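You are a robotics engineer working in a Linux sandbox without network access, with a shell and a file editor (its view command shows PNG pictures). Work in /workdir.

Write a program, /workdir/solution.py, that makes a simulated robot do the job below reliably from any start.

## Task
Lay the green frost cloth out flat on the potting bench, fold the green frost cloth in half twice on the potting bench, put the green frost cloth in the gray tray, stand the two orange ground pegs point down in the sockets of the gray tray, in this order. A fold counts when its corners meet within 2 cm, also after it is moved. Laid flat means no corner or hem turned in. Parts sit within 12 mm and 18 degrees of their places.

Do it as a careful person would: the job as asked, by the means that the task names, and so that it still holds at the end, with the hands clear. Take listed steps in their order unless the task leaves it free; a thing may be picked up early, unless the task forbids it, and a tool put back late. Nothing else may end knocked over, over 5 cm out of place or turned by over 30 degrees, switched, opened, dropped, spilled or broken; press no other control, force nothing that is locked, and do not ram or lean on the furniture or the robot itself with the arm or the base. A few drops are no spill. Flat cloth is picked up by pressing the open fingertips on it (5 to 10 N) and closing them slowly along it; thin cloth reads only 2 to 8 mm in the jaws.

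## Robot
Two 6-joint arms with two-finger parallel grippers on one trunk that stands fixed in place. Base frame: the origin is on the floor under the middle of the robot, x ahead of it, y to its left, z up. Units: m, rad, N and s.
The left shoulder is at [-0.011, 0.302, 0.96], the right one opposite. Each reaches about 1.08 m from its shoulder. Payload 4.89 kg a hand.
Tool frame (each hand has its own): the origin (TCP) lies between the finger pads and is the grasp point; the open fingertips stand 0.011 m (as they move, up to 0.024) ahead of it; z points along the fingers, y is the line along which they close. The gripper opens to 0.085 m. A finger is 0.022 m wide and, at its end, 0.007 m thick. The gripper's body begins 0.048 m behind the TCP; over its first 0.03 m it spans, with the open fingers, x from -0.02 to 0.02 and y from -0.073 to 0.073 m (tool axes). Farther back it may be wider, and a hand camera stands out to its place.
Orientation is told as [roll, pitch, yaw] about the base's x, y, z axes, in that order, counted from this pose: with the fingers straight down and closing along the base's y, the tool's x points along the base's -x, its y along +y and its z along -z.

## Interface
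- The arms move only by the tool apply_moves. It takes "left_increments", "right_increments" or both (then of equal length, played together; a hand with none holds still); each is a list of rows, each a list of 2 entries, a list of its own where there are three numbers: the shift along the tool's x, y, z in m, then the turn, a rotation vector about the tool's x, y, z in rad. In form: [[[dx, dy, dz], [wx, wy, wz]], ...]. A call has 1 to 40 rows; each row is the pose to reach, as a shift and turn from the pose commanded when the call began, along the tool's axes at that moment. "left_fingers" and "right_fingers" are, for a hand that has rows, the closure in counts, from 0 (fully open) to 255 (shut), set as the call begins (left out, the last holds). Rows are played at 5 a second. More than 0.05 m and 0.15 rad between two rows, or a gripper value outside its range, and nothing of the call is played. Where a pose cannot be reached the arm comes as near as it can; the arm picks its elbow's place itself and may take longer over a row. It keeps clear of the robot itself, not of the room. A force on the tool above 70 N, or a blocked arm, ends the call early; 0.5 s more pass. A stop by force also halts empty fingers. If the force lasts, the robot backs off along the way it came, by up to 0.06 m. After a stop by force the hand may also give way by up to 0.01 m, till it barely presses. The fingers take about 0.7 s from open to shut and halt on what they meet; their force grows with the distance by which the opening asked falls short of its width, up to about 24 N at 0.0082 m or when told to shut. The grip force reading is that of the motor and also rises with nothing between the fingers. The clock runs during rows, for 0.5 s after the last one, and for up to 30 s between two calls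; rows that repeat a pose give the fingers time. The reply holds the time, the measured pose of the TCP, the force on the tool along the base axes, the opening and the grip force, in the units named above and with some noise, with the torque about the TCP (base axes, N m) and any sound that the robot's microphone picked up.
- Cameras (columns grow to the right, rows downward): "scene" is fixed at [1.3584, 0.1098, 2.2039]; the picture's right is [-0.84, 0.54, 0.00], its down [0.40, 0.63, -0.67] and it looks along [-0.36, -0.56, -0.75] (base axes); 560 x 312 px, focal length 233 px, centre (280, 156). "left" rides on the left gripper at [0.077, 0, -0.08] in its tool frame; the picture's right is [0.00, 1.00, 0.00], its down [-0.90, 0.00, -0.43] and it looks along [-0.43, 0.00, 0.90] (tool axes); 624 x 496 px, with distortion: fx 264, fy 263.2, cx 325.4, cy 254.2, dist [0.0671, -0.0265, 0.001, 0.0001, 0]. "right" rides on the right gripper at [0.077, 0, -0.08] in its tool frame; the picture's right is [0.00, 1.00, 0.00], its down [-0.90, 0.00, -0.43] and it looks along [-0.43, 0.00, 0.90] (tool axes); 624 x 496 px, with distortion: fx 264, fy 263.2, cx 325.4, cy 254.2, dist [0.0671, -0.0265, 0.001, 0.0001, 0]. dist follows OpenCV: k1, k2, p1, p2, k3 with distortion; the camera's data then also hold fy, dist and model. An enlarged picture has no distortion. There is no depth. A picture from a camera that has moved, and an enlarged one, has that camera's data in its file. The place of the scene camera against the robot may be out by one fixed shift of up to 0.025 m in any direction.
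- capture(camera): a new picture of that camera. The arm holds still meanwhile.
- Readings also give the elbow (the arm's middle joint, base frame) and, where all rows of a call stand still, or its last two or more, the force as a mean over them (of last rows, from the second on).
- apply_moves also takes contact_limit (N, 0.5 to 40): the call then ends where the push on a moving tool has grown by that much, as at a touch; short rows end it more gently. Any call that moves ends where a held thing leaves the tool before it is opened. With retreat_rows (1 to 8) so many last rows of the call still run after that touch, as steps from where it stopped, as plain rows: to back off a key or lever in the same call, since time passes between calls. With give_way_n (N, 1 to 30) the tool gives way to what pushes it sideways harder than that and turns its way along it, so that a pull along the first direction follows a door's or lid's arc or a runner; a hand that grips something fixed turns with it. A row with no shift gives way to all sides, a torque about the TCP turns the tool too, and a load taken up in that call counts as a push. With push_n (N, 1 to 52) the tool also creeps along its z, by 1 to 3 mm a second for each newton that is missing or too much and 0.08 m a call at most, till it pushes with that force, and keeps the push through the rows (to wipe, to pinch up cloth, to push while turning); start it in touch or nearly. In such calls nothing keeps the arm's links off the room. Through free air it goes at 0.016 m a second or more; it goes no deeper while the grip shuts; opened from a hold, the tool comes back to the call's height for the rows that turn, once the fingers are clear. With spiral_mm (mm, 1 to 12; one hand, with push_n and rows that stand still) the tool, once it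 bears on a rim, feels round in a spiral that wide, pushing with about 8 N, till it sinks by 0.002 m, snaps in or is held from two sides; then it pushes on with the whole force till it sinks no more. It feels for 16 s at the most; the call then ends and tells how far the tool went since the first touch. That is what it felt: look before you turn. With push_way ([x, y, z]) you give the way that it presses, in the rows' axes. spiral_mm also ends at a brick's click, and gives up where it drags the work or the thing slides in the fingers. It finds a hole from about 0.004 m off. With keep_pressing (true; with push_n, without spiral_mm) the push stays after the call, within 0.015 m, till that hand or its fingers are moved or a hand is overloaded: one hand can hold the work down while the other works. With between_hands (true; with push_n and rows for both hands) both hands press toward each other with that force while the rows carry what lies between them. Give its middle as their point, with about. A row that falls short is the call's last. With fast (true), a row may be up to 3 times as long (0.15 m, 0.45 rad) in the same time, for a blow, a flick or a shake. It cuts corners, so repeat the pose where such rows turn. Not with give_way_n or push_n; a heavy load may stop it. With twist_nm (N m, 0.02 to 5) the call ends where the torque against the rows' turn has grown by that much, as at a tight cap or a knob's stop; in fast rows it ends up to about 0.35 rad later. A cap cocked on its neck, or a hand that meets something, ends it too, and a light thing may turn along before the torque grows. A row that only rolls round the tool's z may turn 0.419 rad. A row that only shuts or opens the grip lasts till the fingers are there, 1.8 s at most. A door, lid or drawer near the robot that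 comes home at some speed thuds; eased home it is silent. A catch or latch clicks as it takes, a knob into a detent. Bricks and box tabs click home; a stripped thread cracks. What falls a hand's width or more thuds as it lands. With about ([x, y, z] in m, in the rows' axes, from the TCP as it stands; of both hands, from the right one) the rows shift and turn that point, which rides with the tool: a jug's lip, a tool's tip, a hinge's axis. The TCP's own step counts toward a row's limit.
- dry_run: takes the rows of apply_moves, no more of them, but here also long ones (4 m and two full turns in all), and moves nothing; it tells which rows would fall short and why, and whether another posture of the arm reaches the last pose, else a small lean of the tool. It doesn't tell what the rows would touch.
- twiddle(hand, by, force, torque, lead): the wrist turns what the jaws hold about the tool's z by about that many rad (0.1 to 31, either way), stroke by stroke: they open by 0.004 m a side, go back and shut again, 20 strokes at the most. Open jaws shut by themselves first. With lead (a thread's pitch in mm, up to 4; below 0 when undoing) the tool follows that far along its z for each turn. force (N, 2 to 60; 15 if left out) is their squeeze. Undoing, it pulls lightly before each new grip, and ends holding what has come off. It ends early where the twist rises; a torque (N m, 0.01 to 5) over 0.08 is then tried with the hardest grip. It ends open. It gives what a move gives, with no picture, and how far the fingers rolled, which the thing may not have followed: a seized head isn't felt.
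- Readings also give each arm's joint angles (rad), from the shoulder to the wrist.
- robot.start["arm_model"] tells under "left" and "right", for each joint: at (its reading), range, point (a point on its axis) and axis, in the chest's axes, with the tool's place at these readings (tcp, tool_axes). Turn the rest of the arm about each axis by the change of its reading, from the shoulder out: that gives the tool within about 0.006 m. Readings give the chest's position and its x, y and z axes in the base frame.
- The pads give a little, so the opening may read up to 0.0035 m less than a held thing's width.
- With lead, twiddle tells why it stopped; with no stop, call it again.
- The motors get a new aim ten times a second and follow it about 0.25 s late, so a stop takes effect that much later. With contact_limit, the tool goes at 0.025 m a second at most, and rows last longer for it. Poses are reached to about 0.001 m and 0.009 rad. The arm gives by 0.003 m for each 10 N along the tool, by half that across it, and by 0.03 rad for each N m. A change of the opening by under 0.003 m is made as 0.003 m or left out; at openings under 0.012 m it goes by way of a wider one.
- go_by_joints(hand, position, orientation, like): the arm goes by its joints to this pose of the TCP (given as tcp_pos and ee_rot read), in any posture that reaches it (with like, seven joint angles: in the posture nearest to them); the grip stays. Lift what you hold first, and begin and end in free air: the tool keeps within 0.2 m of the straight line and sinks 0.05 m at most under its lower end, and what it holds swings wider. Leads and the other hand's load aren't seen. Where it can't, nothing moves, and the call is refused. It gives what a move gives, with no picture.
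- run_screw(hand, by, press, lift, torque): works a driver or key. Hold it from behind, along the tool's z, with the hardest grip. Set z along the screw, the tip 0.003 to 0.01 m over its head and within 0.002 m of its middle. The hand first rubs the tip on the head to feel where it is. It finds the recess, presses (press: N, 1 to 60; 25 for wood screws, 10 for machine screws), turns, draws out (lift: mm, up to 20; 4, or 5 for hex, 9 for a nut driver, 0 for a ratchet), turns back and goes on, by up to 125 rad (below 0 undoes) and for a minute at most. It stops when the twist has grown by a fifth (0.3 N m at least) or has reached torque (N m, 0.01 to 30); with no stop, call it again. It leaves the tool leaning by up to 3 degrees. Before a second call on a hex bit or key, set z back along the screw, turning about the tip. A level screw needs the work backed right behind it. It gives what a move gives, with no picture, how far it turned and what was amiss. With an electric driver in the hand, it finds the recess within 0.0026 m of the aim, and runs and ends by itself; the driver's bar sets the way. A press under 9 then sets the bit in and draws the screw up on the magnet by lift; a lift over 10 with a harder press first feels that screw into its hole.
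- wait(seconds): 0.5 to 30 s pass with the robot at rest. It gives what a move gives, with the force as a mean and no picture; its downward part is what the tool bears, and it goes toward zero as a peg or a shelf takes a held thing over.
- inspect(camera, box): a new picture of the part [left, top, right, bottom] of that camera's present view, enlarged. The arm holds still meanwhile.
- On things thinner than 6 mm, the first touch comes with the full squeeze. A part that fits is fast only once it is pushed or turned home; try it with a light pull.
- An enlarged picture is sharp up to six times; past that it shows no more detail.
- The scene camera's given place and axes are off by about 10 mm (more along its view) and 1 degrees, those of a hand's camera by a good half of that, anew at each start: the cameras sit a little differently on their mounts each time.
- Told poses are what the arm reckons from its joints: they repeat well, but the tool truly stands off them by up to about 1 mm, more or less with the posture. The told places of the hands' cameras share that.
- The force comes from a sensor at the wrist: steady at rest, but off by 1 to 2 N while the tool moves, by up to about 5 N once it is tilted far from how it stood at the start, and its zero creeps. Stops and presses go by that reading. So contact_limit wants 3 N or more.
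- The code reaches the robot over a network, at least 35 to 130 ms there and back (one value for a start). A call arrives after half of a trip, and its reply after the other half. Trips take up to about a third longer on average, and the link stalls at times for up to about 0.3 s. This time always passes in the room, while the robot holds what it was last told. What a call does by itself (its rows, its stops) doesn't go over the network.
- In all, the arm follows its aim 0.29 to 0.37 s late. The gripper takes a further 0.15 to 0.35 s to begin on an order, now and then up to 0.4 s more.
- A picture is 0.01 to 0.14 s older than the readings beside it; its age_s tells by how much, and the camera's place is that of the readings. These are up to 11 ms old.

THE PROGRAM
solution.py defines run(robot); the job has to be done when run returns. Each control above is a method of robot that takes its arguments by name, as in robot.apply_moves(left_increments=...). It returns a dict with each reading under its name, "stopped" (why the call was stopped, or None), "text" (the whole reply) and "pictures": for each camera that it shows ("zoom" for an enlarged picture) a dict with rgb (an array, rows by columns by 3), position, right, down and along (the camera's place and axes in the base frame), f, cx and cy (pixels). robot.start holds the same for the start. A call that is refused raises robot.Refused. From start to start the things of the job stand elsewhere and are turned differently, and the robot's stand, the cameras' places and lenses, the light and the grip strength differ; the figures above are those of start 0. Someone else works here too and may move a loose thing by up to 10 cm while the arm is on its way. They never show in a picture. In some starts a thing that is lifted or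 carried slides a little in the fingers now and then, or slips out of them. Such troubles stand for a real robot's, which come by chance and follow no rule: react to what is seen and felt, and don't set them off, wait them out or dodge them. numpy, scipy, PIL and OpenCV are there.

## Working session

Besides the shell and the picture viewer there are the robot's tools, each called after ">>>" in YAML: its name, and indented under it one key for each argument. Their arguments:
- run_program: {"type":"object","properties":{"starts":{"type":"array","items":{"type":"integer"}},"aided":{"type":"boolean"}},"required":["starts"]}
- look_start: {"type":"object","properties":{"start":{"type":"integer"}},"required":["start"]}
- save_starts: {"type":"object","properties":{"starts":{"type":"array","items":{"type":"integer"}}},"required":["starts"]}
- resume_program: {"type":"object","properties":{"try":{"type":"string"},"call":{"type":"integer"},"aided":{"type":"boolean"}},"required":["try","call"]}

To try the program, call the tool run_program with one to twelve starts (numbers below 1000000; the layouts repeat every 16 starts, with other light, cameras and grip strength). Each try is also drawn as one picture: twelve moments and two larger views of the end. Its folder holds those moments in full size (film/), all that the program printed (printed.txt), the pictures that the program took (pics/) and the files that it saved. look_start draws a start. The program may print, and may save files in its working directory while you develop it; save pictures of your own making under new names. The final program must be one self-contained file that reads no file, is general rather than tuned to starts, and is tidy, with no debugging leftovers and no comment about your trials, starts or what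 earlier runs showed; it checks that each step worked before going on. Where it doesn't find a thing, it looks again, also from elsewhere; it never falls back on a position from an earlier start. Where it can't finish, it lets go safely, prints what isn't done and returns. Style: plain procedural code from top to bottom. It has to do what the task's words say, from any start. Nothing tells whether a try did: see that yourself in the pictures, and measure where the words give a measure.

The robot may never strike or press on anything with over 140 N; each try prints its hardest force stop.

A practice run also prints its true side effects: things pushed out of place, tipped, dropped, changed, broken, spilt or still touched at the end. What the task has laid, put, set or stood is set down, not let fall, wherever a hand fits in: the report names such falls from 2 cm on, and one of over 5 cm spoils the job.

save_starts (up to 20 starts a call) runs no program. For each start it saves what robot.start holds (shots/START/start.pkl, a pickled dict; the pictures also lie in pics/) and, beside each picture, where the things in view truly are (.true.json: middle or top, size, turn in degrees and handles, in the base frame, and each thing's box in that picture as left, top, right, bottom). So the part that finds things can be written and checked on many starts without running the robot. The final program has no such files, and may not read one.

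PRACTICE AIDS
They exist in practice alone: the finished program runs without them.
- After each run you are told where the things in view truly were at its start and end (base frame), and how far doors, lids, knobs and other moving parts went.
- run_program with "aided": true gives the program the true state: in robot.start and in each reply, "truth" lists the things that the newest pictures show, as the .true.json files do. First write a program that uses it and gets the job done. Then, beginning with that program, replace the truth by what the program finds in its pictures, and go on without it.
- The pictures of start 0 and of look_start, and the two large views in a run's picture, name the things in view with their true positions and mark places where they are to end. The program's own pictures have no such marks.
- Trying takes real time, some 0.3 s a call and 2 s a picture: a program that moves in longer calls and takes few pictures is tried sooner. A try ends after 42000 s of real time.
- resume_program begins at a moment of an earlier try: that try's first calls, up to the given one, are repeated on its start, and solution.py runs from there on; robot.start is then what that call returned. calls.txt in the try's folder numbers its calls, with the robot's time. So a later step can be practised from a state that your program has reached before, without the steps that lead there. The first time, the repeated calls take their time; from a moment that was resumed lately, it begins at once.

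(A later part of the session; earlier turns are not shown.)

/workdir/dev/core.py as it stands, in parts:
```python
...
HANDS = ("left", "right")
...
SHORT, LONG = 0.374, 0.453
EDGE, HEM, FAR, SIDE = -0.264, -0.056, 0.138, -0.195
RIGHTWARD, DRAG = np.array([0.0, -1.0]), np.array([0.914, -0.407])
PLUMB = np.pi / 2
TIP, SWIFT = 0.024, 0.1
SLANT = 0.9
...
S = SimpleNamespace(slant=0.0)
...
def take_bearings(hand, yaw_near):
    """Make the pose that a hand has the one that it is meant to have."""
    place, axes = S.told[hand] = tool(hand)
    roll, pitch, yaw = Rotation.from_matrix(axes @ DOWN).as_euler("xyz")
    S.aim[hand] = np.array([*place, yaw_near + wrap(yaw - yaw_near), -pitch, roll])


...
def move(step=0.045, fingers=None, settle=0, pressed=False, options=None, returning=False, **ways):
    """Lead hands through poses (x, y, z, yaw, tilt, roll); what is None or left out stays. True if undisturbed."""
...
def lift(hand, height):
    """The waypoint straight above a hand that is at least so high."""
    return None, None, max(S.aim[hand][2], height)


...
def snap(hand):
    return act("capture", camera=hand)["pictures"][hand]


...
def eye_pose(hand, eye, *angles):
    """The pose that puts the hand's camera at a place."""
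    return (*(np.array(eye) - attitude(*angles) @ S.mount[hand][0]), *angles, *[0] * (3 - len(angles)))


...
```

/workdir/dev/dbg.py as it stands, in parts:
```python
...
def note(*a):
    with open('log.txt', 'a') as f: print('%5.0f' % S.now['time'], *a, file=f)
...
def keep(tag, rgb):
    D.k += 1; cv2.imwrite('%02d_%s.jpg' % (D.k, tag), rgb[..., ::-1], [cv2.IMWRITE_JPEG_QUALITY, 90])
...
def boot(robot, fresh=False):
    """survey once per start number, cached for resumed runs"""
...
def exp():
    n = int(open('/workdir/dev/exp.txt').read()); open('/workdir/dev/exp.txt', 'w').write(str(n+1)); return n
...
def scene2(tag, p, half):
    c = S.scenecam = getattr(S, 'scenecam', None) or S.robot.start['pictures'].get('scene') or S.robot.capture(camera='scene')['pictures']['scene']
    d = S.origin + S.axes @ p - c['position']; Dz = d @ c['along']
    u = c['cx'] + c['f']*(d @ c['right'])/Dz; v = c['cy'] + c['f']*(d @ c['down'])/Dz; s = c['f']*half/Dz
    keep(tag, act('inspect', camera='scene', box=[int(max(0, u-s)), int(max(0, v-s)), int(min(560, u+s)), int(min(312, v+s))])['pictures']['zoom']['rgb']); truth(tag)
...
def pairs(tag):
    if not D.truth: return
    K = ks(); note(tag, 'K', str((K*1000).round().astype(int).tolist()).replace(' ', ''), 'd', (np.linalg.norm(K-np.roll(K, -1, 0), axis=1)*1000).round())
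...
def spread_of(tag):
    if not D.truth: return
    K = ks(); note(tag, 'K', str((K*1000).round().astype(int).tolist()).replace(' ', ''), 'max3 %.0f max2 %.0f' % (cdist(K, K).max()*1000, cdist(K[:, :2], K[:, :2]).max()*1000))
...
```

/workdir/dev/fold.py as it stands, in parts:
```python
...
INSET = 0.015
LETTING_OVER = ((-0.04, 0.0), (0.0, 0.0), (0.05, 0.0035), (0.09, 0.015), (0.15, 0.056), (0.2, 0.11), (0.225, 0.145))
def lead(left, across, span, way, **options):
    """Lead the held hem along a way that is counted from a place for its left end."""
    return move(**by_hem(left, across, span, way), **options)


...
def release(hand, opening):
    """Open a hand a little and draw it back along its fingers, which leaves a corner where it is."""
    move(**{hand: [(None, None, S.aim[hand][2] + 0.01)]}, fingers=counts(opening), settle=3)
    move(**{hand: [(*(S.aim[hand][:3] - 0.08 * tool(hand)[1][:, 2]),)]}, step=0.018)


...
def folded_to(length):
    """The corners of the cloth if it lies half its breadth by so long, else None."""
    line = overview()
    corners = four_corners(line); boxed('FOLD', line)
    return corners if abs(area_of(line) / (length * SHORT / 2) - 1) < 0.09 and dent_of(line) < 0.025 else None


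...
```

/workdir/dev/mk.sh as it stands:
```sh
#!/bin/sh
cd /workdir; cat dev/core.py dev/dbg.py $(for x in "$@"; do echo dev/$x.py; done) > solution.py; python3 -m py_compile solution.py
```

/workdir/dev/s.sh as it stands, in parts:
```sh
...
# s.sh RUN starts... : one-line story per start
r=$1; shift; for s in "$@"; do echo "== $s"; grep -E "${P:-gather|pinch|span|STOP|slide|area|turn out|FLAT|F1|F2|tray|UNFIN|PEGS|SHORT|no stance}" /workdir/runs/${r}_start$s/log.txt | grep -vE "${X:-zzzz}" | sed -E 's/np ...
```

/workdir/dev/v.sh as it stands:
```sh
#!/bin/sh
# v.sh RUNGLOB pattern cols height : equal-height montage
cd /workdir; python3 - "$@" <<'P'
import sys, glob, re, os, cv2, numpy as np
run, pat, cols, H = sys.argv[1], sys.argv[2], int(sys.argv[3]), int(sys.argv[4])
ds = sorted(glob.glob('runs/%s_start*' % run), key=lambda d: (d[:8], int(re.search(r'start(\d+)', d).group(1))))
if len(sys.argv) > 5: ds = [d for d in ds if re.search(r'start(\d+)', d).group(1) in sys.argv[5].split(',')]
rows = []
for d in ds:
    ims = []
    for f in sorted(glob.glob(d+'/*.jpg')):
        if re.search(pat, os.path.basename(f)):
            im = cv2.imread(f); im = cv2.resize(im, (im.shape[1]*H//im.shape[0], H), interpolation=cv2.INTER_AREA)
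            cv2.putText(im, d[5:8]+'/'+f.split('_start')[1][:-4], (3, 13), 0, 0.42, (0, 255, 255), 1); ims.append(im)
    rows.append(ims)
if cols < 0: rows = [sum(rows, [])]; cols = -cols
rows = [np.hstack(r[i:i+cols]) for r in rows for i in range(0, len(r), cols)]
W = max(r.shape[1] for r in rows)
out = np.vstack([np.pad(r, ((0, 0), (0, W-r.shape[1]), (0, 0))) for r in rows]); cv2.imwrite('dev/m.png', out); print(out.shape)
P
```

```bash
cd /workdir; for s in 0 1 2 3 5 7 8 9 10 11 14 15; do echo "== $s"; grep -A1 "STOP.*force" runs/083_start$s/log.txt | grep -v '^--' | cut -c1-150 | sed 's/stopped in row//; s/the force on the tool//'; done; cat runs/084_start*/log.txt | cut -c1-170 | head -50; cat dev/mock.py
```

```text
== 0
== 1
  180   STOP  1 (right hand):  passed its limit at 79 N (the readings are from after the
  180    pinch right 0.021 0.0021 k2 20
  225   STOP  1 (right hand):  passed its limit at 79 N (the readings are from after the
  231    pinch right 0.016 0.0023 k3 15
  351   STOP  2 (right hand):  passed its limit at 115 N (the readings are from after th
  351    pinch right 0.016 0.0 k2 25
  366   STOP  1 (right hand):  passed its limit at 97 N (the readings are from after the
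  366    pinch right 0.021 0.0023 k2 14
  432   STOP  7 (right hand):  passed its limit at 84 N (the readings are from after the
  432    slide [-0.074 -0.403] [ 0.161 -0.014] [-1.0, 2.2, 4.0]
  442   STOP  7 (right hand):  passed its limit at 70 N (the readings are from after the
  442    slide [-0.06  -0.407] [ 0.156 -0.009] [0.0, 0.5, 1.9]
  453   STOP  9 (right hand):  passed its limit at 70 N (the readings are from after the
  453    slide [-0.039 -0.407] [ 0.149 -0.009] [-1.0, 1.5, 2.0]
  543   STOP  1 (right hand):  passed its limit at 95 N (the readings are from after the
  543    pinch right 0.016 0.0032 k3 14
  611   STOP  6 (right hand):  passed its limit at 81 N (the readings are from after the
  611    slide [-0.086 -0.405] [ 0.175 -0.012] [-0.5, 1.5, 3.4]
  621   STOP  7 (right hand):  passed its limit at 72 N (the readings are from after the
  621    slide [-0.057 -0.402] [ 0.17  -0.014] [-0.2, 1.5, 2.5]
== 2
== 3
== 5
== 7
== 8
== 9
  237   STOP  1 (right hand):  passed its limit at 74 N (the readings are from after the
  239    pinch right 0.016 0.0019 k3 24
  508   STOP  1 (right hand):  passed its limit at 84 N (the readings are from after the
  508    pinch right 0.015 0.0019 k0 6
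== 10
== 11
   29   STOP  1 (right hand):  passed its limit at 84 N (the readings are from after the
   35    pinch right 0.016 0.0019 k2 66
== 14
== 15
  278   STOP  3 (right hand):  passed its limit at 84 N (the readings are from after the
  278    pinch right 0.016 0.0011 k2 22
  406   STOP  1 (right hand):  passed its limit at 82 N (the readings are from after the
  406    pinch right 0.016 0.003 k1 28
    4 over open 0.28 [[-129,-378,0],[-226,-444,13],[-57,-613,5],[48,-476,0]]
   10 bare spot [-0.189 -0.649] r 0.32 in [0.71 0.7 ] [-0.79  0.    0.07] Czz 0.114 Czi -0.020 tipz -0.0010 [ 1. -1.  0.]
   21     43: F-1,5 d0.4,-0.2 | 39: F-4,6 d-0.8,0.1 | 35: F-3,6 d-0.2,0.3 | 31: F-5,8 d-1.1,0.5 | 27: F-4,8 d-1.2,0.7 | 23: F-5,8 d-1.3,0.8 | 20: F-5,7 d-1.2,1.0 | 15: F-
   29 bare spot [-0.189 -0.671] r 0.33 in [ 0.71 -0.7 ] [-2.35  0.    0.07] Czz 0.131 Czi 0.181 tipz -0.0010 [-0. -0.  1.]
   40     42: F-0,5 d0.1,-0.1 | 39: F-1,7 d-0.1,0.1 | 34: F-2,9 d-0.7,0.4 | 32: F-5,10 d-2.0,0.6 | 26: F-4,10 d-0.8,0.7 | 24: F-6,12 d-2.4,0.7 | 18: F-2,10 d-0.6,1.0 | 15
   53   STOP stopped in row 1 (right hand): the force on the tool passed its limit at 70 N (the readings are from after the
   53 slide [-0.111 -0.667] 0.0 (np.float64(0.0), np.float64(0.0)) [ 0.13  -0.124  0.145] [-3.  3.  6.] [-4. -2.  6.] [-3.  1.  8.] [-1.  0.  2.]
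   62 slide [-0.111 -0.667] 3.141592653589793 (np.float64(0.0), np.float64(0.0)) [ 0.13  -0.124  0.146] [0. 0. 6.] [4. 0. 5.] [ 4. -1.  5.] [5. 0. 5.] [4. 0. 6.]
    4 over open 0.17 [[-206,-282,-1],[-252,-407,12],[-39,-492,-1],[-148,-323,57]]
   10 bare spot [-0.209 -0.609] r 0.27 in [0.71 0.7 ] [-0.79  0.    0.07] Czz 0.108 Czi 0.108 tipz -0.0032 [ 0. -1.  1.]
   23     43: F0,6 d0.1,-0.1 | 38: F-3,8 d-0.8,0.2 | 36: F-5,9 d-0.4,0.6 | 31: F-4,9 d-0.8,1.0 | 27: F-0,11 d-0.3,1.4 | 23: F-3,13 d-0.9,1.6 | 18: F-3,11 d-0.4,1.7 | 16: 
   31 cloth spot [-0.094 -0.518] r 0.41 in [0.04 1.  ] [-0.04  0.    0.07] Czz 0.151 Czi 0.040 tipz -0.0018 [ 0. -0.  1.]
   42   STOP stopped in row 1 (right hand): the force on the tool passed its limit at 78 N (the readings are from after the
   42     43: F-0,5 d0.1,-0.1 | 38: F-3,7 d-0.4,0.3 | 33: F-3,9 d-0.3,0.7 | 30: F-3,9 d-0.3,0.9 | 26: F-0,9 d-0.0,1.1 | 21: F1,6 d0.5,1.4 | 18: F-1,20 d0.5,1.3 | 13: F-1,
import sys, inspect, time
exec(open('/workdir/dev/kin.py').read().split("def skeleton")[0])
for f in 'flat fold pegs'.split(): exec(open('/workdir/dev/%s.py' % f).read())
scene2 = shown = scene = pairs = spread_of = keep = lambda *a, **k: None
look = lambda *a: None
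near = inhand = lambda h: ''
D = SimpleNamespace(truth=None)
G = SimpleNamespace(poly=None, pose={}, spans=[], bad={}, polys=[])
def setnow():
    for h in HANDS:
        p, a = G.pose[h]
        S.now[h+'_tcp_pos'] = S.origin + S.axes @ p; S.now[h+'_ee_rot'] = Rotation.from_matrix(S.axes @ a @ DOWN).as_euler('xyz')
def flag(kind, v):
    st = [f.function for f in inspect.stack(0)[2:8] if f.function not in ('move', 'act', 'check', 'carry', '<module>', 'flag', 'rise', 'grip')][:2]
    k = (kind, '<'.join(st))
    if v > 0 and v > G.bad.get(k, (0,))[0]: G.bad[k] = (round(float(v), 3), [G.pose[h][0].round(2).tolist() for h in HANDS])
def check():
    sk = {h: skeleton(h, *G.pose[h]) for h in HANDS}
    flag('arms', 0.18 - cdist(*sk.values()).min())
    for h in HANDS:
        p, a = G.pose[h]; flag('strain ' + h, strain(h, p, a)[0] - 0.003)
        b = arm_span(h, p, a)[1]; side = np.array([*along(b+np.pi/2), 0]); ax = unit(np.cross(a[:, 2], side))
        flag('j5 ' + h, abs(a[:, 2] @ side) - 0.97)
        j6 = np.arctan2(a[:, 1] @ ax, a[:, 1] @ np.cross(ax, a[:, 2]))
        flag('j6 ' + h, abs(j6) - 2.95)
        body = np.vstack([sk[h][20:70], [p - t*a[:, 2] for t in (0.05, 0.1, 0.15)], p + a @ [0.077, 0, -0.08]])
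        flag('bottle ' + h, 0.1 - cdist(body, [[0.056, -0.785, z] for z in (0.05, 0.1, 0.15, 0.19)]).min())
        flag('spout ' + h, 0.08 - cdist(body, [[0.23, -0.76, 0.26], [0.3, -0.7, 0.2]]).min())
        w = S.now[h + '_opening']
        hull = np.array([p + a @ [x, y, z] for z, rx, ry in ((-0.048, 0.02, 0.032 + w / 2), (-0.078, 0.025, 0.032 + w / 2), (-0.11, 0.035, 0.045), (-0.15, 0.04, 0.04)) for x in (-rx, rx) for y in (-ry, 0, ry)] + [p + a @ [0.1, y, -0.08] for y in (-0.025, 0.025)])
        flag('tray ' + h, np.minimum(np.minimum(0.15 - np.abs(hull[:, 0]), 0.13 - np.abs(hull[:, 1])), 0.07 - hull[:, 2]).max())
        flag('pegs ' + h, np.minimum(np.minimum(0.03 - np.abs(hull[:, 0] + 0.227), 0.125 - np.abs(hull[:, 1])), 0.045 - hull[:, 2]).max())
        flag('low ' + h, 0.034 - body[body[:, 0] > S.brink - 0.04, 2].min(initial=1))
        w = S.now[h + '_opening']; kn = [p + a @ [x, s * (0.032 + w / 2), z] for x in (-0.02, 0.02) for s in (1, -1) for z in (-0.048, -0.078)]
        for nm, pts, r in (('beam ', body, 0.05), ('beamk ', np.array(kn), 0.0)):
            B = S.origin + pts @ S.axes.T; flag(nm + h, np.minimum(0.18 + r - B[:, 0], 0.8 + r - B[:, 2])[np.abs(B[:, 1]) < 0.55 + r].max(initial=0))
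        flag('knuckle ' + h, max(min(k[0] - S.brink, 0.015 - k[2]) for k in kn))
def act(name, **args):
    S.now['stopped'] = None; S.now['text'] = ''
    if name == 'apply_moves':
        start = dict(G.pose); hs = [h for h in HANDS if h+'_increments' in args]; n = len(args[hs[0]+'_increments'])
        for h in hs:
            if h+'_fingers' in args: S.now[h+'_opening'] = max(0.006 if D.__dict__.get('thick') else 0.002, 0.0853*(1-args[h+'_fingers']/255))
        for i in range(n):
            for h in hs:
                d, w = args[h+'_increments'][i]; p, a = start[h]; new = p + a @ d, a @ Rotation.from_rotvec(w).as_matrix()
                k = 3 if args.get('fast') else 1; assert np.linalg.norm(new[0]-G.pose[h][0]) < 0.0501*k and Rotation.from_matrix(G.pose[h][1].T @ new[1]).magnitude() < 0.1501*k
                G.pose[h] = new
            check(); S.now['time'] += 0.2
            T = {h: G.pose[h][0] + TIP*G.pose[h][1][:, 2] for h in HANDS}
            if 'contact_limit' in args and ((T[hs[0]][2] < 0 and T[hs[0]][0] > S.brink + 0.002) or (len(hs) == 2 and np.linalg.norm(T['left']-T['right']) > G.spans[0])):
                S.now['stopped'] = 'touch'
                if len(hs) == 2: G.spans.pop(0)
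                break
        S.now['time'] += 0.7; setnow()
    return S.now
def zoom(hand, middle, half, height=0.002, cell=0.001, lowest=0):
    ticks = np.arange(-half, half, cell); x, y = np.meshgrid(middle[0]+ticks, middle[1]+ticks)
    rgb = np.full((*x.shape, 3), 180, np.uint8); c = np.array(middle[:2]) - half
    if G.polys and half > 0.3: G.poly = G.polys.pop(0)
    if half == 0.16 and G.pulls: G.pulls -= 1; cv2.fillPoly(rgb, [((np.array(rect(-0.3, -0.15, -0.22, -0.3))-c)/cell).round().astype(np.int32)], (60, 120, 70))
    cv2.fillPoly(rgb, [((np.array(G.poly)-c)/cell).round().astype(np.int32)], (60, 120, 70))
    return SimpleNamespace(rgb=rgb, shown=np.ones(x.shape, bool), corner=c, cell=cell, x=x, y=y)
def rect(x0, x1, y0, y1): return [(x0, y0), (x0, y1), (x1, y1), (x1, y0)]
finger_loads = lambda *a: (4.5, 4.5)
def find_tray():
    move(left=[eye_pose("left", (-0.2, 0, 0.32), 0.0, 0.0)], fingers=0); return SimpleNamespace(middle=np.zeros(2), yaw=0.0)
def begin(n):
    layout(n); G.bad = {}; S.brink = -0.28
    S.now = {'time': 0, **{h+k: v for h in HANDS for k, v in (('_opening', 0.085), ('_force', [0, 0, 4]), ('_ft_torque', [0, 0, 0]))}}
    G.pose = {h: reaching(h, np.array(parked(h))) for h in HANDS}; setnow()
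    S.aim = {h: np.array(parked(h)) for h in HANDS}; S.told = dict(G.pose)
    S.mount = {h: (np.array([0.077, 0, -0.08]), np.array([[0, 1, 0], [-0.9, 0, -0.43], [-0.43, 0, 0.9]]).T) for h in HANDS}
    S.lens = {h: dict(f=264, cx=325, cy=254, dist=[0.0671, -0.0265, 0.001, 0.0001, 0]) for h in HANDS}; S.fix = {h: np.zeros(6) for h in HANDS}
def report(n, *a):
    print(n, 't %.0f' % S.now['time'], *a)
    for k, v in G.bad.items(): print('    ', *k, *v)
if __name__ == '__main__':
  for n in map(int, sys.argv[1:]):
    begin(n); r = []; D.thick = 0
    G.poly = rect(-0.2, -0.05, -0.3, -0.55); r.append(pick_corner('right', corners_of(overview())[0]))
    G.poly = [(-0.235, -0.25), (-0.19, -0.35), (-0.1, -0.35), (-0.12, -0.23)]; G.pulls = 4; r.append(take_tail())
    S.turn = {h: np.pi/2 for h in HANDS}; G.spans = [0.55, 0.34]
    G.polys = [[(-0.264, -0.21), (-0.264, -0.73), (-0.06, -0.39)]]; spread(PLUMB, 0.6); clear_hands()
    G.poly = rect(-0.22, 0.1, -0.21, -0.58); r.append(take_hem(near_hem(overview()))); sl = 0.0
    xt = min(farthest('left', SIDE-0.02, LONG, 1.6), farthest('right', SIDE, 0.0, 0.2) + 0.045, 0.1) - 0.045; r.append(round(xt, 2))
    G.spans = [0.355, 0.435]; G.polys = [rect(-0.264, xt, -0.21, -0.58)]; spread(sl, 0.4); r.append(dict(S.turn)); clear_hands()
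    G.poly = rect(-0.22, 0.1, -0.19, -0.64); take_hem(near_hem(overview())); G.spans = [0.435]; spread(sl, 0.48); clear_hands()
    e = min(FAR, farthest("left", SIDE, 0.01, 0.65))
    G.poly = rect(-0.264, min(e, 0.09), -0.19, -0.64); r.append(tidy_up(overview(), []))
    G.poly = [(-0.264, -0.19), (-0.264, -0.64), (0.1, -0.64), (0.09, -0.19)]; r.append(tidy_up(overview(), []))
    for p, i in (((0.125, -0.205), (-1, -1)), ((0.125, -0.63), (-1, 1)), ((-0.22, -0.205), (1, -1)), ((-0.22, -0.63), (1, 1))):
        c = SimpleNamespace(place=np.array(p), inward=unit(i)); r.append(bool(usable(c)) and turn_out(c))
    G.poly = rect(-0.23, 0.144, -0.19, -0.643); line = overview(); r.append(lies_flat(line)); G.spans = [0.435]; first_fold(line)
    D.thick = 1; G.poly = rect(-0.22, -0.035, -0.19, -0.643); second_fold(overview())
    G.poly = rect(-0.22, -0.035, -0.24, -0.47); into_tray(overview())
    park('right'); move(left=[(-0.2, -0.2, 0.3, 0, 0, 0)], fingers=255); clear_hands()
    report(n, r)
```

```bash
cd /workdir; for s in 2 3 5 8 14 15 10; do echo "== $s"; grep -E "FOLD|F2 K|tray K|look K|scooped|span 0.1|  by " runs/083_start$s/log.txt | tail -14 | cut -c1-190 | sed -E 's/ +/ /g; s/np.float64//g'; done
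```

```text
== 2
 499 FOLD box [[-307,-212],[-122,-212],[-100,-659],[-287,-672]] sides [184. 448. 187. 461.] gaps [7, 0, 4, 5] dent 11 area 0.495
 517 scooped 0.0019 k0(4,1,-19) k1(-1,1,-3)
 526 picked span 0.146
 533 span 0.140 [(0.0019, 'k0(8,0,-19) k1(-1,0,-2)'), (0.0024, '')]
 543 look K [[-182,-241,168],[-189,-257,161],[-305,-294,-10],[-304,-296,-5]] d [ 19. 210. 5. 219.]
 559 FOLD box [[-299,-245],[-88,-258],[-87,-451],[-310,-498]] sides [212. 192. 228. 253.] gaps [3, 3, 2, 30] dent 26 area 0.279
 559 F2 K [[-303,-245,-11],[-301,-256,0],[-305,-294,-11],[-305,-296,-4]] max3 52 max2 51
== 3
 407 FOLD box [[-307,-212],[-120,-206],[-98,-661],[-287,-671]] sides [187. 456. 190. 460.] gaps [8, 2, 4, 5] dent 7 area 0.497
 427 scooped 0.0026 k2(2,1,-12) k3(4,-0,-19)
 436 picked span 0.153
 444 span 0.152 [(0.0026, 'k2(1,1,-12) k3(7,-0,-19)'), (0.0026, '')]
 455 by left 160 157 [-0.132 -0.146 0.197] -0.2545
 455 by right 326 173 [-0.19 -0.428 0.279] -0.2555
 455 look K [[-297,-264,-12],[-286,-259,-16],[-185,-252,166],[-181,-242,167]] d [ 13. 209. 11. 215.]
 471 FOLD box [[-302,-257],[-89,-249],[-88,-438],[-309,-445]] sides [213. 189. 221. 187.] gaps [7, 0, 3, 8] dent 13 area 0.248
 471 F2 K [[-297,-264,-12],[-286,-259,-16],[-305,-266,-6],[-297,-259,-14]] max3 23 max2 20
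 493 scooped 0.0038 k0(-3,1,-13) k1(-10,1,-11) k2(5,-1,-22) k3(1,1,-26)
 513 tray K [[-104,91,19],[-104,98,17],[-107,87,24],[-111,93,18]] max3 13 max2 11
== 5
 371 FOLD box [[-302,-207],[-117,-208],[-103,-655],[-290,-668]] sides [185. 448. 188. 461.] gaps [7, 2, 3, 5] dent 10 area 0.494
 391 scooped 0.0024 k2(-8,1,-4) k3(5,-0,-11)
 401 picked span 0.161
 409 span 0.161 [(0.002, 'k2(-11,0,-4) k3(8,0,-13)'), (0.0024, '')]
 420 by left 164 164 [-0.128 -0.142 0.197] -0.2841
 420 by right 326 172 [-0.19 -0.437 0.282] -0.283
 420 look K [[-298,-288,3],[-295,-293,-13],[-191,-262,166],[-179,-245,162]] d [ 17. 209. 21. 203.]
 437 FOLD box [[-316,-290],[-94,-267],[-79,-455],[-324,-487]] sides [223. 189. 248. 197.] gaps [19, 2, 2, 20] dent 16 area 0.254
 437 F2 K [[-298,-287,0],[-293,-292,-14],[-318,-309,-27],[-309,-303,-40]] max3 44 max2 30
 462 scooped 0.0032 k0(-8,-1,-14) k1(-3,1,-12) k2(36,-1,-21) k3(38,11,-22)
 482 tray K [[-98,94,20],[-104,93,18],[-127,70,20],[-133,72,18]] max3 41 max2 41
== 8
 276 FOLD box [[-298,-218],[-123,-211],[-110,-657],[-289,-675]] sides [175. 446. 180. 457.] gaps [1, 2, 3, 3] dent 15 area 0.490
 296 scooped 0.0025 k0(2,1,-10) k1(5,0,-17)
 305 picked span 0.150
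 314 span 0.154 [(0.0025, 'k0(0,1,-10) k1(8,-0,-18)'), (0.0025, '')]
 325 by left 140 160 [-0.13 -0.159 0.187] -0.2645
 325 by right 324 178 [-0.188 -0.428 0.292] -0.2655
 325 look K [[-187,-253,165],[-181,-242,166],[-303,-274,-10],[-301,-267,-7]] d [ 13. 217. 8. 207.]
 340 FOLD box [[-292,-267],[-98,-254],[-95,-444],[-306,-456]] sides [195. 190. 211. 190.] gaps [3, 5, 1, 1] dent 14 area 0.233
 340 F2 K [[-315,-278,-25],[-300,-274,-33],[-300,-273,-12],[-300,-267,-8]] max3 26 max2 19
 361 scooped 0.0043 k0(17,16,-24) k1(-0,2,-5) k2(4,1,-16) k3(-5,1,-15)
 380 tray K [[-125,74,31],[-115,75,18],[-106,80,22],[-104,85,22]] max3 25 max2 23
== 14
 254 FOLD box [[-303,-212],[-125,-206],[-100,-655],[-288,-669]] sides [178. 450. 188. 457.] gaps [2, 3, 4, 4] dent 10 area 0.490
 273 scooped 0.0022 k0(4,0,-20) k1(4,0,-23)
 282 picked span 0.149
 292 span 0.151 [(0.0022, 'k0(1,0,-18) k1(6,-1,-23)'), (0.0015, '')]
 302 by left 163 157 [-0.138 -0.143 0.19 ] -0.2475
 302 by right 323 179 [-0.191 -0.427 0.284] -0.246
 302 look K [[-187,-247,171],[-183,-240,171],[-301,-258,-9],[-300,-250,-11]] d [ 8. 216. 8. 214.]
 318 FOLD box [[-310,-244],[-85,-240],[-92,-433],[-309,-435]] sides [224. 193. 217. 191.] gaps [7, 2, 4, 7] dent 9 area 0.250
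 318 F2 K [[-310,-255,-7],[-307,-247,-6],[-301,-258,-10],[-300,-250,-12]] max3 13 max2 13
 340 scooped 0.0041 k0(3,-0,-24) k1(-5,0,-25) k2(2,1,-14) k3(-5,2,-16)
 360 tray K [[-108,91,23],[-109,99,23],[-107,89,19],[-107,96,18]] max3 11 max2 10
== 15
 538 FOLD box [[-304,-213],[-125,-205],[-103,-661],[-293,-672]] sides [179. 456. 190. 460.] gaps [2, 2, 5, 4] dent 11 area 0.503
 558 scooped 0.0022 k2(-1,0,-16) k3(4,-1,-16)
 568 picked span 0.151
 576 span 0.150 [(0.0022, 'k2(-5,-0,-15) k3(5,-1,-17)'), (0.0022, '')]
 587 by left 168 158 [-0.136 -0.142 0.195] -0.251
 587 by right 322 183 [-0.193 -0.419 0.282] -0.249
 587 look K [[-309,-273,-10],[-293,-254,-17],[-190,-253,172],[-185,-246,167]] d [ 26. 215. 10. 218.]
 604 FOLD box [[-323,-249],[-93,-246],[-97,-435],[-309,-439]] sides [229. 189. 211. 191.] gaps [14, 1, 2, 9] dent 11 area 0.250
 604 F2 K [[-308,-273,-15],[-292,-253,-18],[-313,-259,-4],[-311,-253,-4]] max3 26 max2 26
 628 scooped 0.0037 k0(16,0,-10) k1(-11,1,-11) k2(5,-1,-26) k3(1,1,-25)
 648 tray K [[-106,77,19],[-100,97,18],[-105,94,23],[-108,95,22]] max3 21 max2 21
== 10
 714 FOLD box [[-309,-208],[-119,-207],[-100,-659],[-288,-669]] sides [189. 452. 187. 461.] gaps [7, 3, 2, 4] dent 8 area 0.499
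 733 scooped 0.0016 k0(1,0,-15) k1(-5,25,25)
```

```bash
cd /workdir; dev/v.sh 083 'tray|stack' -6 300 3,14,5,8,15
```

```text
(600, 1800, 3)
```

View /workdir/dev/m.png

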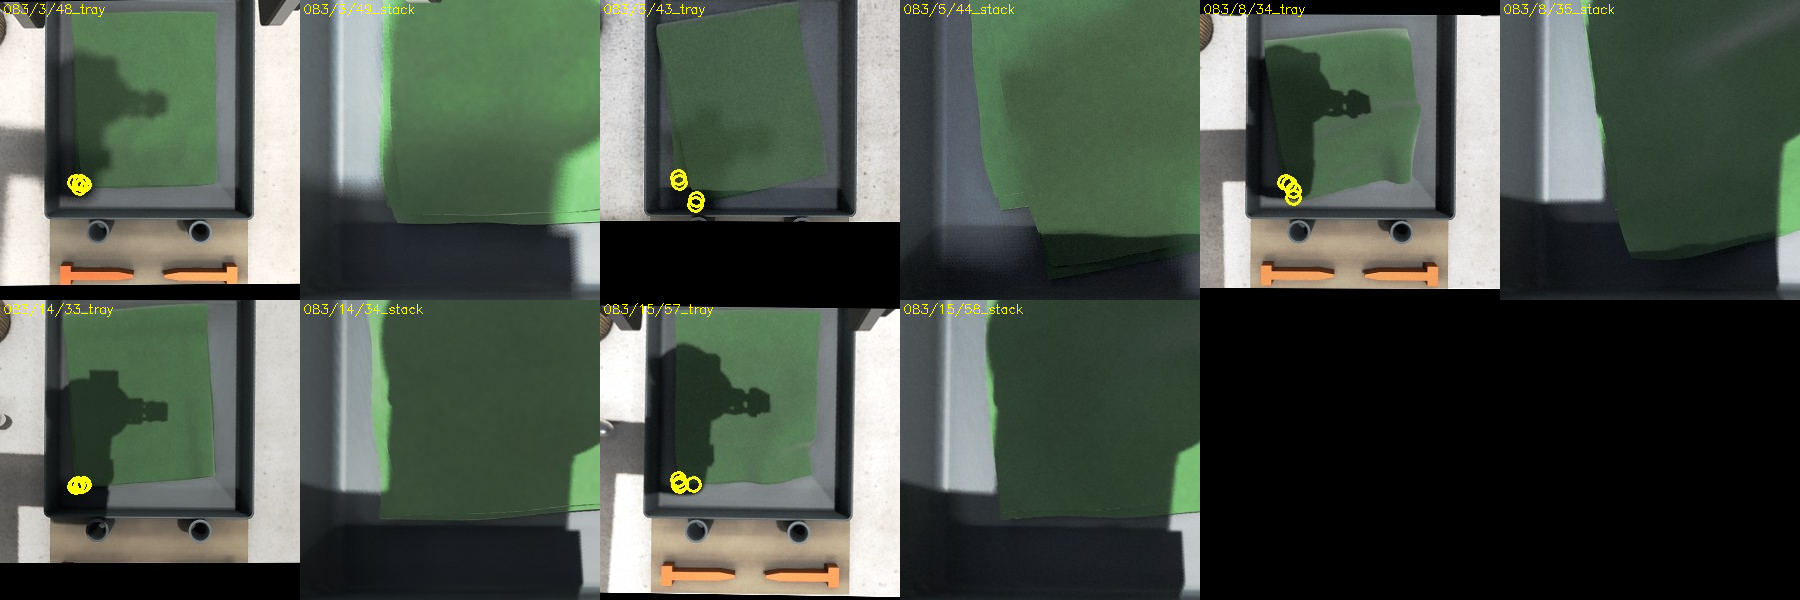

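```bash
cd /workdir; cat dev/x27.py; cat dev/exp.txt; ls runs; tail -12 runs/080_start14/log.txt | cut -c1-200; cat runs/081_start14/log.txt runs/082_start14/log.txt | cut -c1-200
```

```text
def run(robot):
    boot(robot); S.brink = -0.2849; S.depth = 0.021
    S.turn, S.slant = {h: 0.0 for h in HANDS}, SLANT
    take_bearings('left', -1.5); take_bearings('right', -1.5); span = 0.152
    for over, skew, slack in ((0.02, 0.0, 0.7), (0.028, 0.15, 0.7), (0.036, 0.25, 0.7), (0.024, 0.15, 1.0)):
        edge, across = np.array([S.brink, SIDE - 0.06]), along(skew - np.pi / 2)
        drop = LONG - S.depth / np.sqrt(2) - over
        lead(edge, RIGHTWARD, span, [(S.aim['left'][0] - S.brink, LONG + 0.03, PLUMB), (-0.045, LONG + 0.02, PLUMB)], settle=5)
        for st, ac in (([(-0.045, drop, PLUMB)], RIGHTWARD), ([(0.0, drop, PLUMB), (0.05, drop - 0.005 * slack, PLUMB)], RIGHTWARD), ([(0.09, drop - 0.022 * slack, PLUMB), (0.15, drop - 0.062 + 0.02 * (1 - slack), PLUMB)], across),
                   ([(0.2, drop - 0.11, PLUMB), (0.23, drop - 0.145, PLUMB)], across), ([(0.19, 0.185, 1.3)], across)):
            lead(edge, ac, span, st, step=0.02, settle=1)
            snap('right'); pairs('%.3f %s' % (over, np.round(st[-1][:2], 3)))
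        lead(edge, across, span, [(0.11, 0.153, 0.8)], step=0.02, settle=1)
        laid_outline(edge + [-0.0, -0.17], np.array([-1, -1.0]), 0.06); laid_outline(edge + [-0.02, 0.02], np.array([-1, 1.0]), 0.06)
        scene2('lay', [-0.2, -0.33, 0.05], 0.2)
2002_start2
003_start11
003_start2
003_start4
003_start7
004_start0
004_start1
004_start10
004_start11
004_start12
004_start2
004_start3
004_start4
004_start5
004_start6
004_start7
004_start8
005_start0
005_start1
005_start11
005_start15
005_start2
005_start4
005_start5
005_start8
005_start9
006_start10
006_start11
006_start12
006_start15
006_start2
006_start4
006_start7
006_start8
007_start7
008_start7
009_start7
010_start0
010_start1
010_start10
010_start11
010_start12
010_start13
010_start14
010_start2
010_start3
010_start5
010_start6
010_start9
011_start7
012_start7
013_start7
014_start20
014_start4
015_start7
016_start7
017_start7
018_start7
019_start7
020_start7
021_start7
022_start7
023_start7
024_start7
025_start7
026_start7
027_start7
028_start7
029_start7
030_start7
031_start7
032_start1
032_start11
032_start2
032_start3
032_start5
032_start8
033_start7
034_start0
034_start1
034_start11
034_start14
034_start2
034_start5
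034_start8
034_start9
035_start0
035_start1
035_start10
035_start11
035_start5
035_start9
036_start1
036_start11
036_start15
036_start9
037_start7
038_start7
039_start7
040_start7
041_start7
042_start7
043_start7
044_start7
045_start7
046_start7
047_start7
048_start7
049_start7
050_start7
051_start1
051_start11
051_start9
052_start0
052_start1
052_start10
052_start11
052_start14
052_start2
052_start3
052_start5
052_start7
052_start9
053_start0
053_start1
053_start11
053_start14
053_start2
053_start3
053_start5
053_start9
054_start0
054_start1
054_start11
054_start14
054_start2
054_start3
054_start5
054_start9
055_start5
056_start5
057_start5
058_start11
059_start0
059_start1
059_start10
059_start11
059_start14
059_start15
059_start2
059_start3
059_start5
059_start7
059_start8
059_start9
060_start7
061_start7
062_start0
062_start1
062_start10
062_start11
062_start14
062_start15
062_start2
062_start3
062_start5
062_start7
062_start8
062_start9
063_start14
064_start14
065_start14
066_start7
067_start7
068_start14
069_start14
070_start14
071_start0
071_start1
071_start10
071_start11
071_start14
071_start15
071_start2
071_start3
071_start5
071_start7
071_start8
071_start9
072_start14
073_start14
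074_start14
075_start14
076_start14
077_start14
078_start14
079_start14
080_start14
081_start14
082_start14
083_start0
083_start1
083_start10
083_start11
083_start14
083_start15
083_start2
083_start3
083_start5
083_start7
083_start8
083_start9
084_start1
084_start11
  253 laid open 0.5 [[-310,-207,-11],[-314,-214,3],[-280,-660,3],[-282,-660,1]]
  253 laid K [[-310,-207,-11],[-314,-214,3],[-280,-660,3],[-282,-660,1]] d [ 16. 448.   3. 454.]
  266 over open 0.51 [[-308,-207,-14],[-314,-213,1],[-280,-660,3],[-282,-660,1]]
  266 F1 K [[-308,-207,-14],[-314,-213,1],[-280,-660,3],[-282,-660,1]] d [ 17. 449.   3. 454.]
  266 F1 box [[-301,-202],[-129,-191],[-96,-644],[-285,-661]] sides [173. 454. 190. 459.] gaps [4, 2, 3, 6] dent 12 area 0.495
  274    scoop left [-0.312 -0.206] -0.75 depth 0.021 0.9 0.0
  274    before K [[-308,-207,-14],[-314,-213,1],[-280,-660,3],[-282,-660,1]] d [ 17. 449.   3. 454.]
  288    scooped 0.0022 k0(1,1,-21) k1(5,-0,-23)
  301    pinch right 0.018 0.0022 k0 167
  301 True
  310 hang open 0.05 [[-200,-234,498],[-201,-226,494],[-196,-240,43],[-171,-233,54]]
  310 span 0.152 [(0.0022, 'k0(-1,-0,-20) k1(7,-1,-23)'), (0.0022, '')]
  314 0.020 [-0.045  0.418] K [[-330,-242,434],[-331,-234,430],[-337,-247,-22],[-314,-242,-13]] d [  9. 452.  25. 447.]
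  316 0.020 [0.05  0.415] K [[-235,-241,430],[-236,-233,426],[-294,-236,-18],[-287,-227,-16]] d [  9. 448.  12. 449.]
  318 0.020 [0.15  0.362] K [[-135,-242,378],[-136,-234,374],[-306,-239,-15],[-289,-231,-19]] d [  9. 425.  19. 426.]
  321 0.020 [0.23  0.273] K [[-55,-242,289],[-56,-235,285],[-309,-239,-10],[-294,-230,-18]] d [  8. 389.  19. 389.]
  323 0.020 [0.19  0.185] K [[-93,-243,200],[-91,-235,196],[-309,-239,-10],[-294,-230,-18]] d [  9. 300.  19. 297.]
  325    by left 281 252 [-0.125 -0.146  0.19 ] [-0.3448 -0.4847]
  325    by right 200 278 [-0.181 -0.429  0.278] [-0.3156 -0.4127]
  325    by left 107 217 [-0.125 -0.146  0.19 ] [-0.2855 -0.2271]
  325    by right 294 148 [-0.181 -0.429  0.278] [-0.2984 -0.2375]
  325 lay open 0.25 [[-176,-248,170],[-170,-241,167],[-309,-239,-10],[-294,-230,-18]]
  332 0.028 [-0.045  0.41 ] K [[-330,-242,426],[-331,-235,422],[-319,-245,-29],[-296,-242,-19]] d [  8. 451.  25. 446.]
  334 0.028 [0.05  0.407] K [[-235,-241,421],[-236,-234,417],[-296,-239,-29],[-287,-231,-27]] d [  8. 450.  12. 451.]
  336 0.028 [0.15  0.354] K [[-139,-219,370],[-141,-212,366],[-300,-236,-36],[-287,-230,-36]] d [  8. 433.  14. 432.]
  339 0.028 [0.23  0.265] K [[-60,-208,281],[-62,-201,277],[-303,-237,-34],[-287,-232,-36]] d [  8. 395.  17. 391.]
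  341 0.028 [0.19  0.185] K [[-96,-214,201],[-96,-206,197],[-303,-237,-34],[-287,-232,-36]] d [  9. 312.  17. 305.]
  343    by left 268 264 [-0.144 -0.123  0.19 ] [-0.3448 -0.4846]
  343    by right 178 264 [-0.156 -0.411  0.278] [-0.3027 -0.4116]
  343    by left 106 215 [-0.144 -0.123  0.19 ] [-0.29   -0.2281]
  343    by right 296 149 [-0.156 -0.411  0.278] [-0.2921 -0.2299]
  343 lay open 0.27 [[-179,-231,170],[-174,-223,166],[-303,-237,-34],[-287,-232,-36]]
  349 0.036 [-0.045  0.402] K [[-330,-242,418],[-331,-234,414],[-315,-244,-37],[-292,-240,-26]] d [  9. 451.  26. 446.]
  352 0.036 [0.05  0.399] K [[-235,-241,414],[-236,-233,410],[-296,-235,-36],[-287,-229,-34]] d [  9. 450.  11. 451.]
  354 0.036 [0.15  0.346] K [[-143,-205,361],[-146,-198,357],[-303,-236,-44],[-287,-231,-42]] d [  9. 432.  17. 429.]
  357 0.036 [0.23  0.257] K [[-66,-186,273],[-68,-179,269],[-306,-236,-43],[-287,-232,-41]] d [  8. 396.  20. 386.]
  359 0.036 [0.19  0.185] K [[-102,-195,201],[-102,-187,196],[-306,-236,-44],[-287,-232,-41]] d [  9. 318.  20. 307.]
  361    by left 258 268 [-0.157 -0.109  0.189] [-0.3444 -0.485 ]
  361    by right 169 252 [-0.142 -0.397  0.278] [-0.3007 -0.4102]
  361    by left 104 212 [-0.157 -0.109  0.189] [-0.2897 -0.2193]
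  361    by right 299 148 [-0.142 -0.397  0.278] [-0.2922 -0.2238]
  361 lay open 0.26 [[-181,-220,170],[-178,-212,166],[-306,-236,-44],[-287,-232,-41]]
  367 0.024 [-0.045  0.414] K [[-331,-243,430],[-332,-235,426],[-332,-243,-25],[-311,-240,-16]] d [  9. 451.  23. 446.]
  370 0.024 [0.05  0.409] K [[-234,-242,424],[-235,-234,420],[-295,-235,-25],[-287,-229,-23]] d [  9. 449.  10. 450.]
  372 0.024 [0.15  0.352] K [[-139,-220,368],[-141,-213,364],[-301,-234,-38],[-287,-229,-38]] d [  8. 433.  15. 432.]
  375 0.024 [0.23  0.269] K [[-60,-207,285],[-62,-200,281],[-305,-233,-34],[-287,-231,-36]] d [  8. 399.  18. 394.]
  377 0.024 [0.19  0.185] K [[-97,-214,201],[-97,-206,197],[-304,-234,-35],[-287,-231,-36]] d [  9. 312.  17. 304.]
  379    by left 267 263 [-0.143 -0.122  0.189] [-0.3444 -0.485 ]
  379    by right 180 263 [-0.157 -0.41   0.278] [-0.2993 -0.4106]
  379    by left 105 215 [-0.143 -0.122  0.189] [-0.2915 -0.2257]
  379    by right 297 148 [-0.157 -0.41   0.278] [-0.2931 -0.2272]
  379 lay open 0.27 [[-178,-231,170],[-173,-223,166],[-304,-234,-35],[-287,-231,-36]]
  220 brink -0.2849 [-1.1, -0.3, 0.2]
  228 over open 1.0 [[176,-191,1],[-192,-198,14],[-191,-646,1],[176,-637,19]]
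  228 area 1.00 gaps [5, 5, 2, 4] dent 5 T 1.0
  228 FLAT box [[-196,-191],[177,-189],[181,-643],[-192,-645]] sides [373. 454. 373. 454.] gaps [5, 5, 2, 4] dent 5 area 0.998
  238    pinch right 0.0 0.0022 k3 165
  252    pinch left 0.0 0.003 k1 162
  258 hang open 0.1 [[-309,-216,31],[-322,-221,32],[-320,-670,33],[-290,-660,37]]
  276 over open 0.5 [[-308,-218,-18],[-315,-224,-5],[-289,-671,3],[-292,-671,1]]
  276 FOLD box [[-298,-213],[-130,-205],[-105,-658],[-292,-672]] sides [168. 454. 188. 460.] gaps [4, 3, 3, 4] dent 13 area 0.488
  281    scoop left [-0.311 -0.218] -0.68 depth 0.020 0.9 0.0
  281    before K [[-308,-218,-18],[-315,-224,-5],[-289,-671,3],[-292,-671,1]] d [ 16. 448.   4. 454.]
  296    scooped 0.0022 k0(4,1,-19) k1(8,-0,-21)
  305    pinch right 0.018 0.0019 k0 162
  316    pinch right 0.015 0.0019 k0 165
  325 hang open 0.05 [[-200,-233,494],[-201,-225,491],[-198,-240,40],[-175,-231,50]]
  325 span 0.154 [(0.0022, 'k0(2,0,-17) k1(10,-1,-21)'), (0.0019, '')]
  336    by left 163 159 [-0.139 -0.144  0.191] -0.2285
  336    by right 324 179 [-0.191 -0.43   0.283] -0.2255
  336 look K [[-186,-247,171],[-182,-239,168],[-306,-240,-7],[-293,-230,-16]] d [  9. 214.  19. 216.]
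  339 rel open 0.26 [[-297,-234,26],[-291,-226,27],[-306,-241,-7],[-293,-230,-16]]
  339    in k0(1,-0,-18) k1(10,-1,-21) k2(-7,-27,3) k3(11,-32,8) | 
  353 over open 0.27 [[-305,-229,1],[-299,-223,-8],[-306,-240,-7],[-292,-230,-16]]
  353 FOLD box [[-309,-216],[-78,-221],[-90,-414],[-316,-414]] sides [231. 194. 226. 198.] gaps [12, 2, 2, 9] dent 9 area 0.261
  353 F2 K [[-305,-229,1],[-299,-223,-8],[-306,-240,-7],[-292,-230,-16]] max3 21 max2 18
  361    scoop left [-0.3   -0.222] -0.9 depth 0.007 0.9 0.0
  361    before K [[-305,-229,1],[-299,-223,-8],[-306,-240,-7],[-292,-230,-16]] d [12. 18. 19. 21.]
  375    scooped 0.0 k0(6,17,8) k1(1,25,15) k2(15,19,20) k3(-2,25,26)
  375 RESULT False
```

```bash
cd /workdir; cat > dev/x29.py <<'E'


def run(robot):
    boot(robot); S.brink = -0.2849; S.beyond = 0.016
    S.turn, S.slant = {h: 0.0 for h in HANDS}, SLANT
    take_bearings('left', -1.5); take_bearings('right', -1.5); span = 0.152
    f = (0.02, -0.02, 0.04, 0.0)[exp() % 4]; note('farther', f)
    left, drop = np.array([S.brink, SIDE - 0.06]), LONG - INSET - 0.016
    lead(left, RIGHTWARD, span, [(S.aim['left'][0] - S.brink, LONG + 0.03, PLUMB), (-0.04, LONG + 0.02, PLUMB)], settle=5)
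    over = list(LETTING_OVER[:-1]) + [(0.225 + f, 0.145 + f)]
    lead(left, RIGHTWARD, span, [(run, drop - fall, PLUMB) for run, fall in over], step=0.02)
    left[0] -= 0.023
    mid, R = LONG / 2 + f, 0.19 - f
    way = [(mid - back * R, R * np.sqrt(1 - back ** 2), np.arccos(back) - 0.1) for back in (0.035, 0.35, 0.56)]
    lead(left, RIGHTWARD, span, way[:1], step=0.025, settle=1); scene2('a', [-0.15, -0.33, 0.08], 0.2)
    lead(left, RIGHTWARD, span, way[1:], step=0.025, settle=1); scene2('b', [-0.15, -0.33, 0.08], 0.2)
    pairs('look')
    left[1] = -0.2285 - S.beyond + 0.004
    lead(left, RIGHTWARD, span + 0.008, [(0.06, 0.09, 0.4), (INSET + 0.02, 0.03, 0.2), (INSET + 0.001, 0.014, 0.2)], step=0.02, settle=1)
    scene2('c', [-0.15, -0.33, 0.08], 0.2); pairs('rel')
    release("right", 0.045)
    release("left", 0.025)
    scene2('d', [-0.15, -0.33, 0.08], 0.2); spread_of('F2')
    move(right=[lift('right', 0.15), eye_pose('right', (-0.16, -0.55, 0.08), 1.57, 0.9)], step=SWIFT, settle=1)
    keep('side', snap('right')['rgb'])
    folded_to(LONG / 2)
E
echo 0 > dev/exp.txt; dev/mk.sh flat fold x29; grep -n "" runs/080_start14/calls.txt | sed -n 153,157p | cut -c1-150
```

```text
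153:153 309.5 s apply_moves
154:154 309.6 s capture
155:155 309.7 s inspect
```

>>> resume_program:
  try: "080_start14"
  call: 155
  aided: true

```text
start 14: the program crashed; ended at 339 s after 18 calls; force stops 0; side effects: none; picture: runs/085_start14/film.png
truly, at the start (base frame, m): green frost cloth middle [0.789, -0.185, 0.828], its own corners [[0.78, -0.066, 0.801], [0.687, -0.142, 0.816], [0.849, -0.288, 0.807], [0.803, -0.12, 0.839]], 16% lying open; potting bench top [1.11, 0.41, 0.8], turned -90.0 degrees; gray tray top [0.864, 0.25, 0.817], turned -90.0 degrees; orange ground peg middle [0.637, 0.318, 0.82], turned 180.0 degrees; orange ground peg middle [0.637, 0.182, 0.82], turned 0.0 degrees; frost kit board middle [0.812, 0.25, 0.806], turned -90.0 degrees; gray tray middle [0.851, 0.25, 0.838], turned -90.0 degrees
truly, at the end (base frame, m): green frost cloth middle [0.664, -0.068, 0.803], its own corners [[0.556, 0.015, 0.798], [0.566, 0.022, 0.79], [0.562, 0.012, 0.792], [0.569, 0.021, 0.787]], 26% lying open; potting bench top [1.11, 0.41, 0.8], turned -90.0 degrees; gray tray top [0.864, 0.25, 0.817], turned -90.0 degrees; orange ground peg middle [0.637, 0.318, 0.82], turned 180.0 degrees; orange ground peg middle [0.637, 0.182, 0.82], turned 0.0 degrees; frost kit board middle [0.812, 0.25, 0.806], turned -90.0 degrees; gray tray middle [0.851, 0.25, 0.838], turned -90.0 degrees
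Traceback (most recent call last):
  File "solution.py", line 1423, in run
    folded_to(LONG / 2)
    ~~~~~~~~~^^^^^^^^^^
  File "solution.py", line 1315, in folded_to
    corners = four_corners(line); boxed('FOLD', line)
                                  ^^^^^
NameError: name 'boxed' is not defined
```

```bash
cd /workdir; grep -vE "^ *[0-9]+ [a-d] open|over open" runs/085_start14/log.txt | cut -c1-200; dev/v.sh 085 '_(a|b|c|d|side)\.' 5 330
```

```text
  310 farther 0.02
  322 look K [[-157,-247,157],[-151,-239,154],[-305,-237,-6],[-296,-227,-12]] d [ 10. 222.  15. 220.]
  325 rel K [[-303,-240,28],[-297,-231,28],[-306,-237,-7],[-296,-228,-14]] d [11. 37. 15. 44.]
  332 F2 K [[-310,-234,-2],[-300,-227,-10],[-304,-237,-8],[-297,-228,-13]] max3 18 max2 14
(330, 2783, 3)
```

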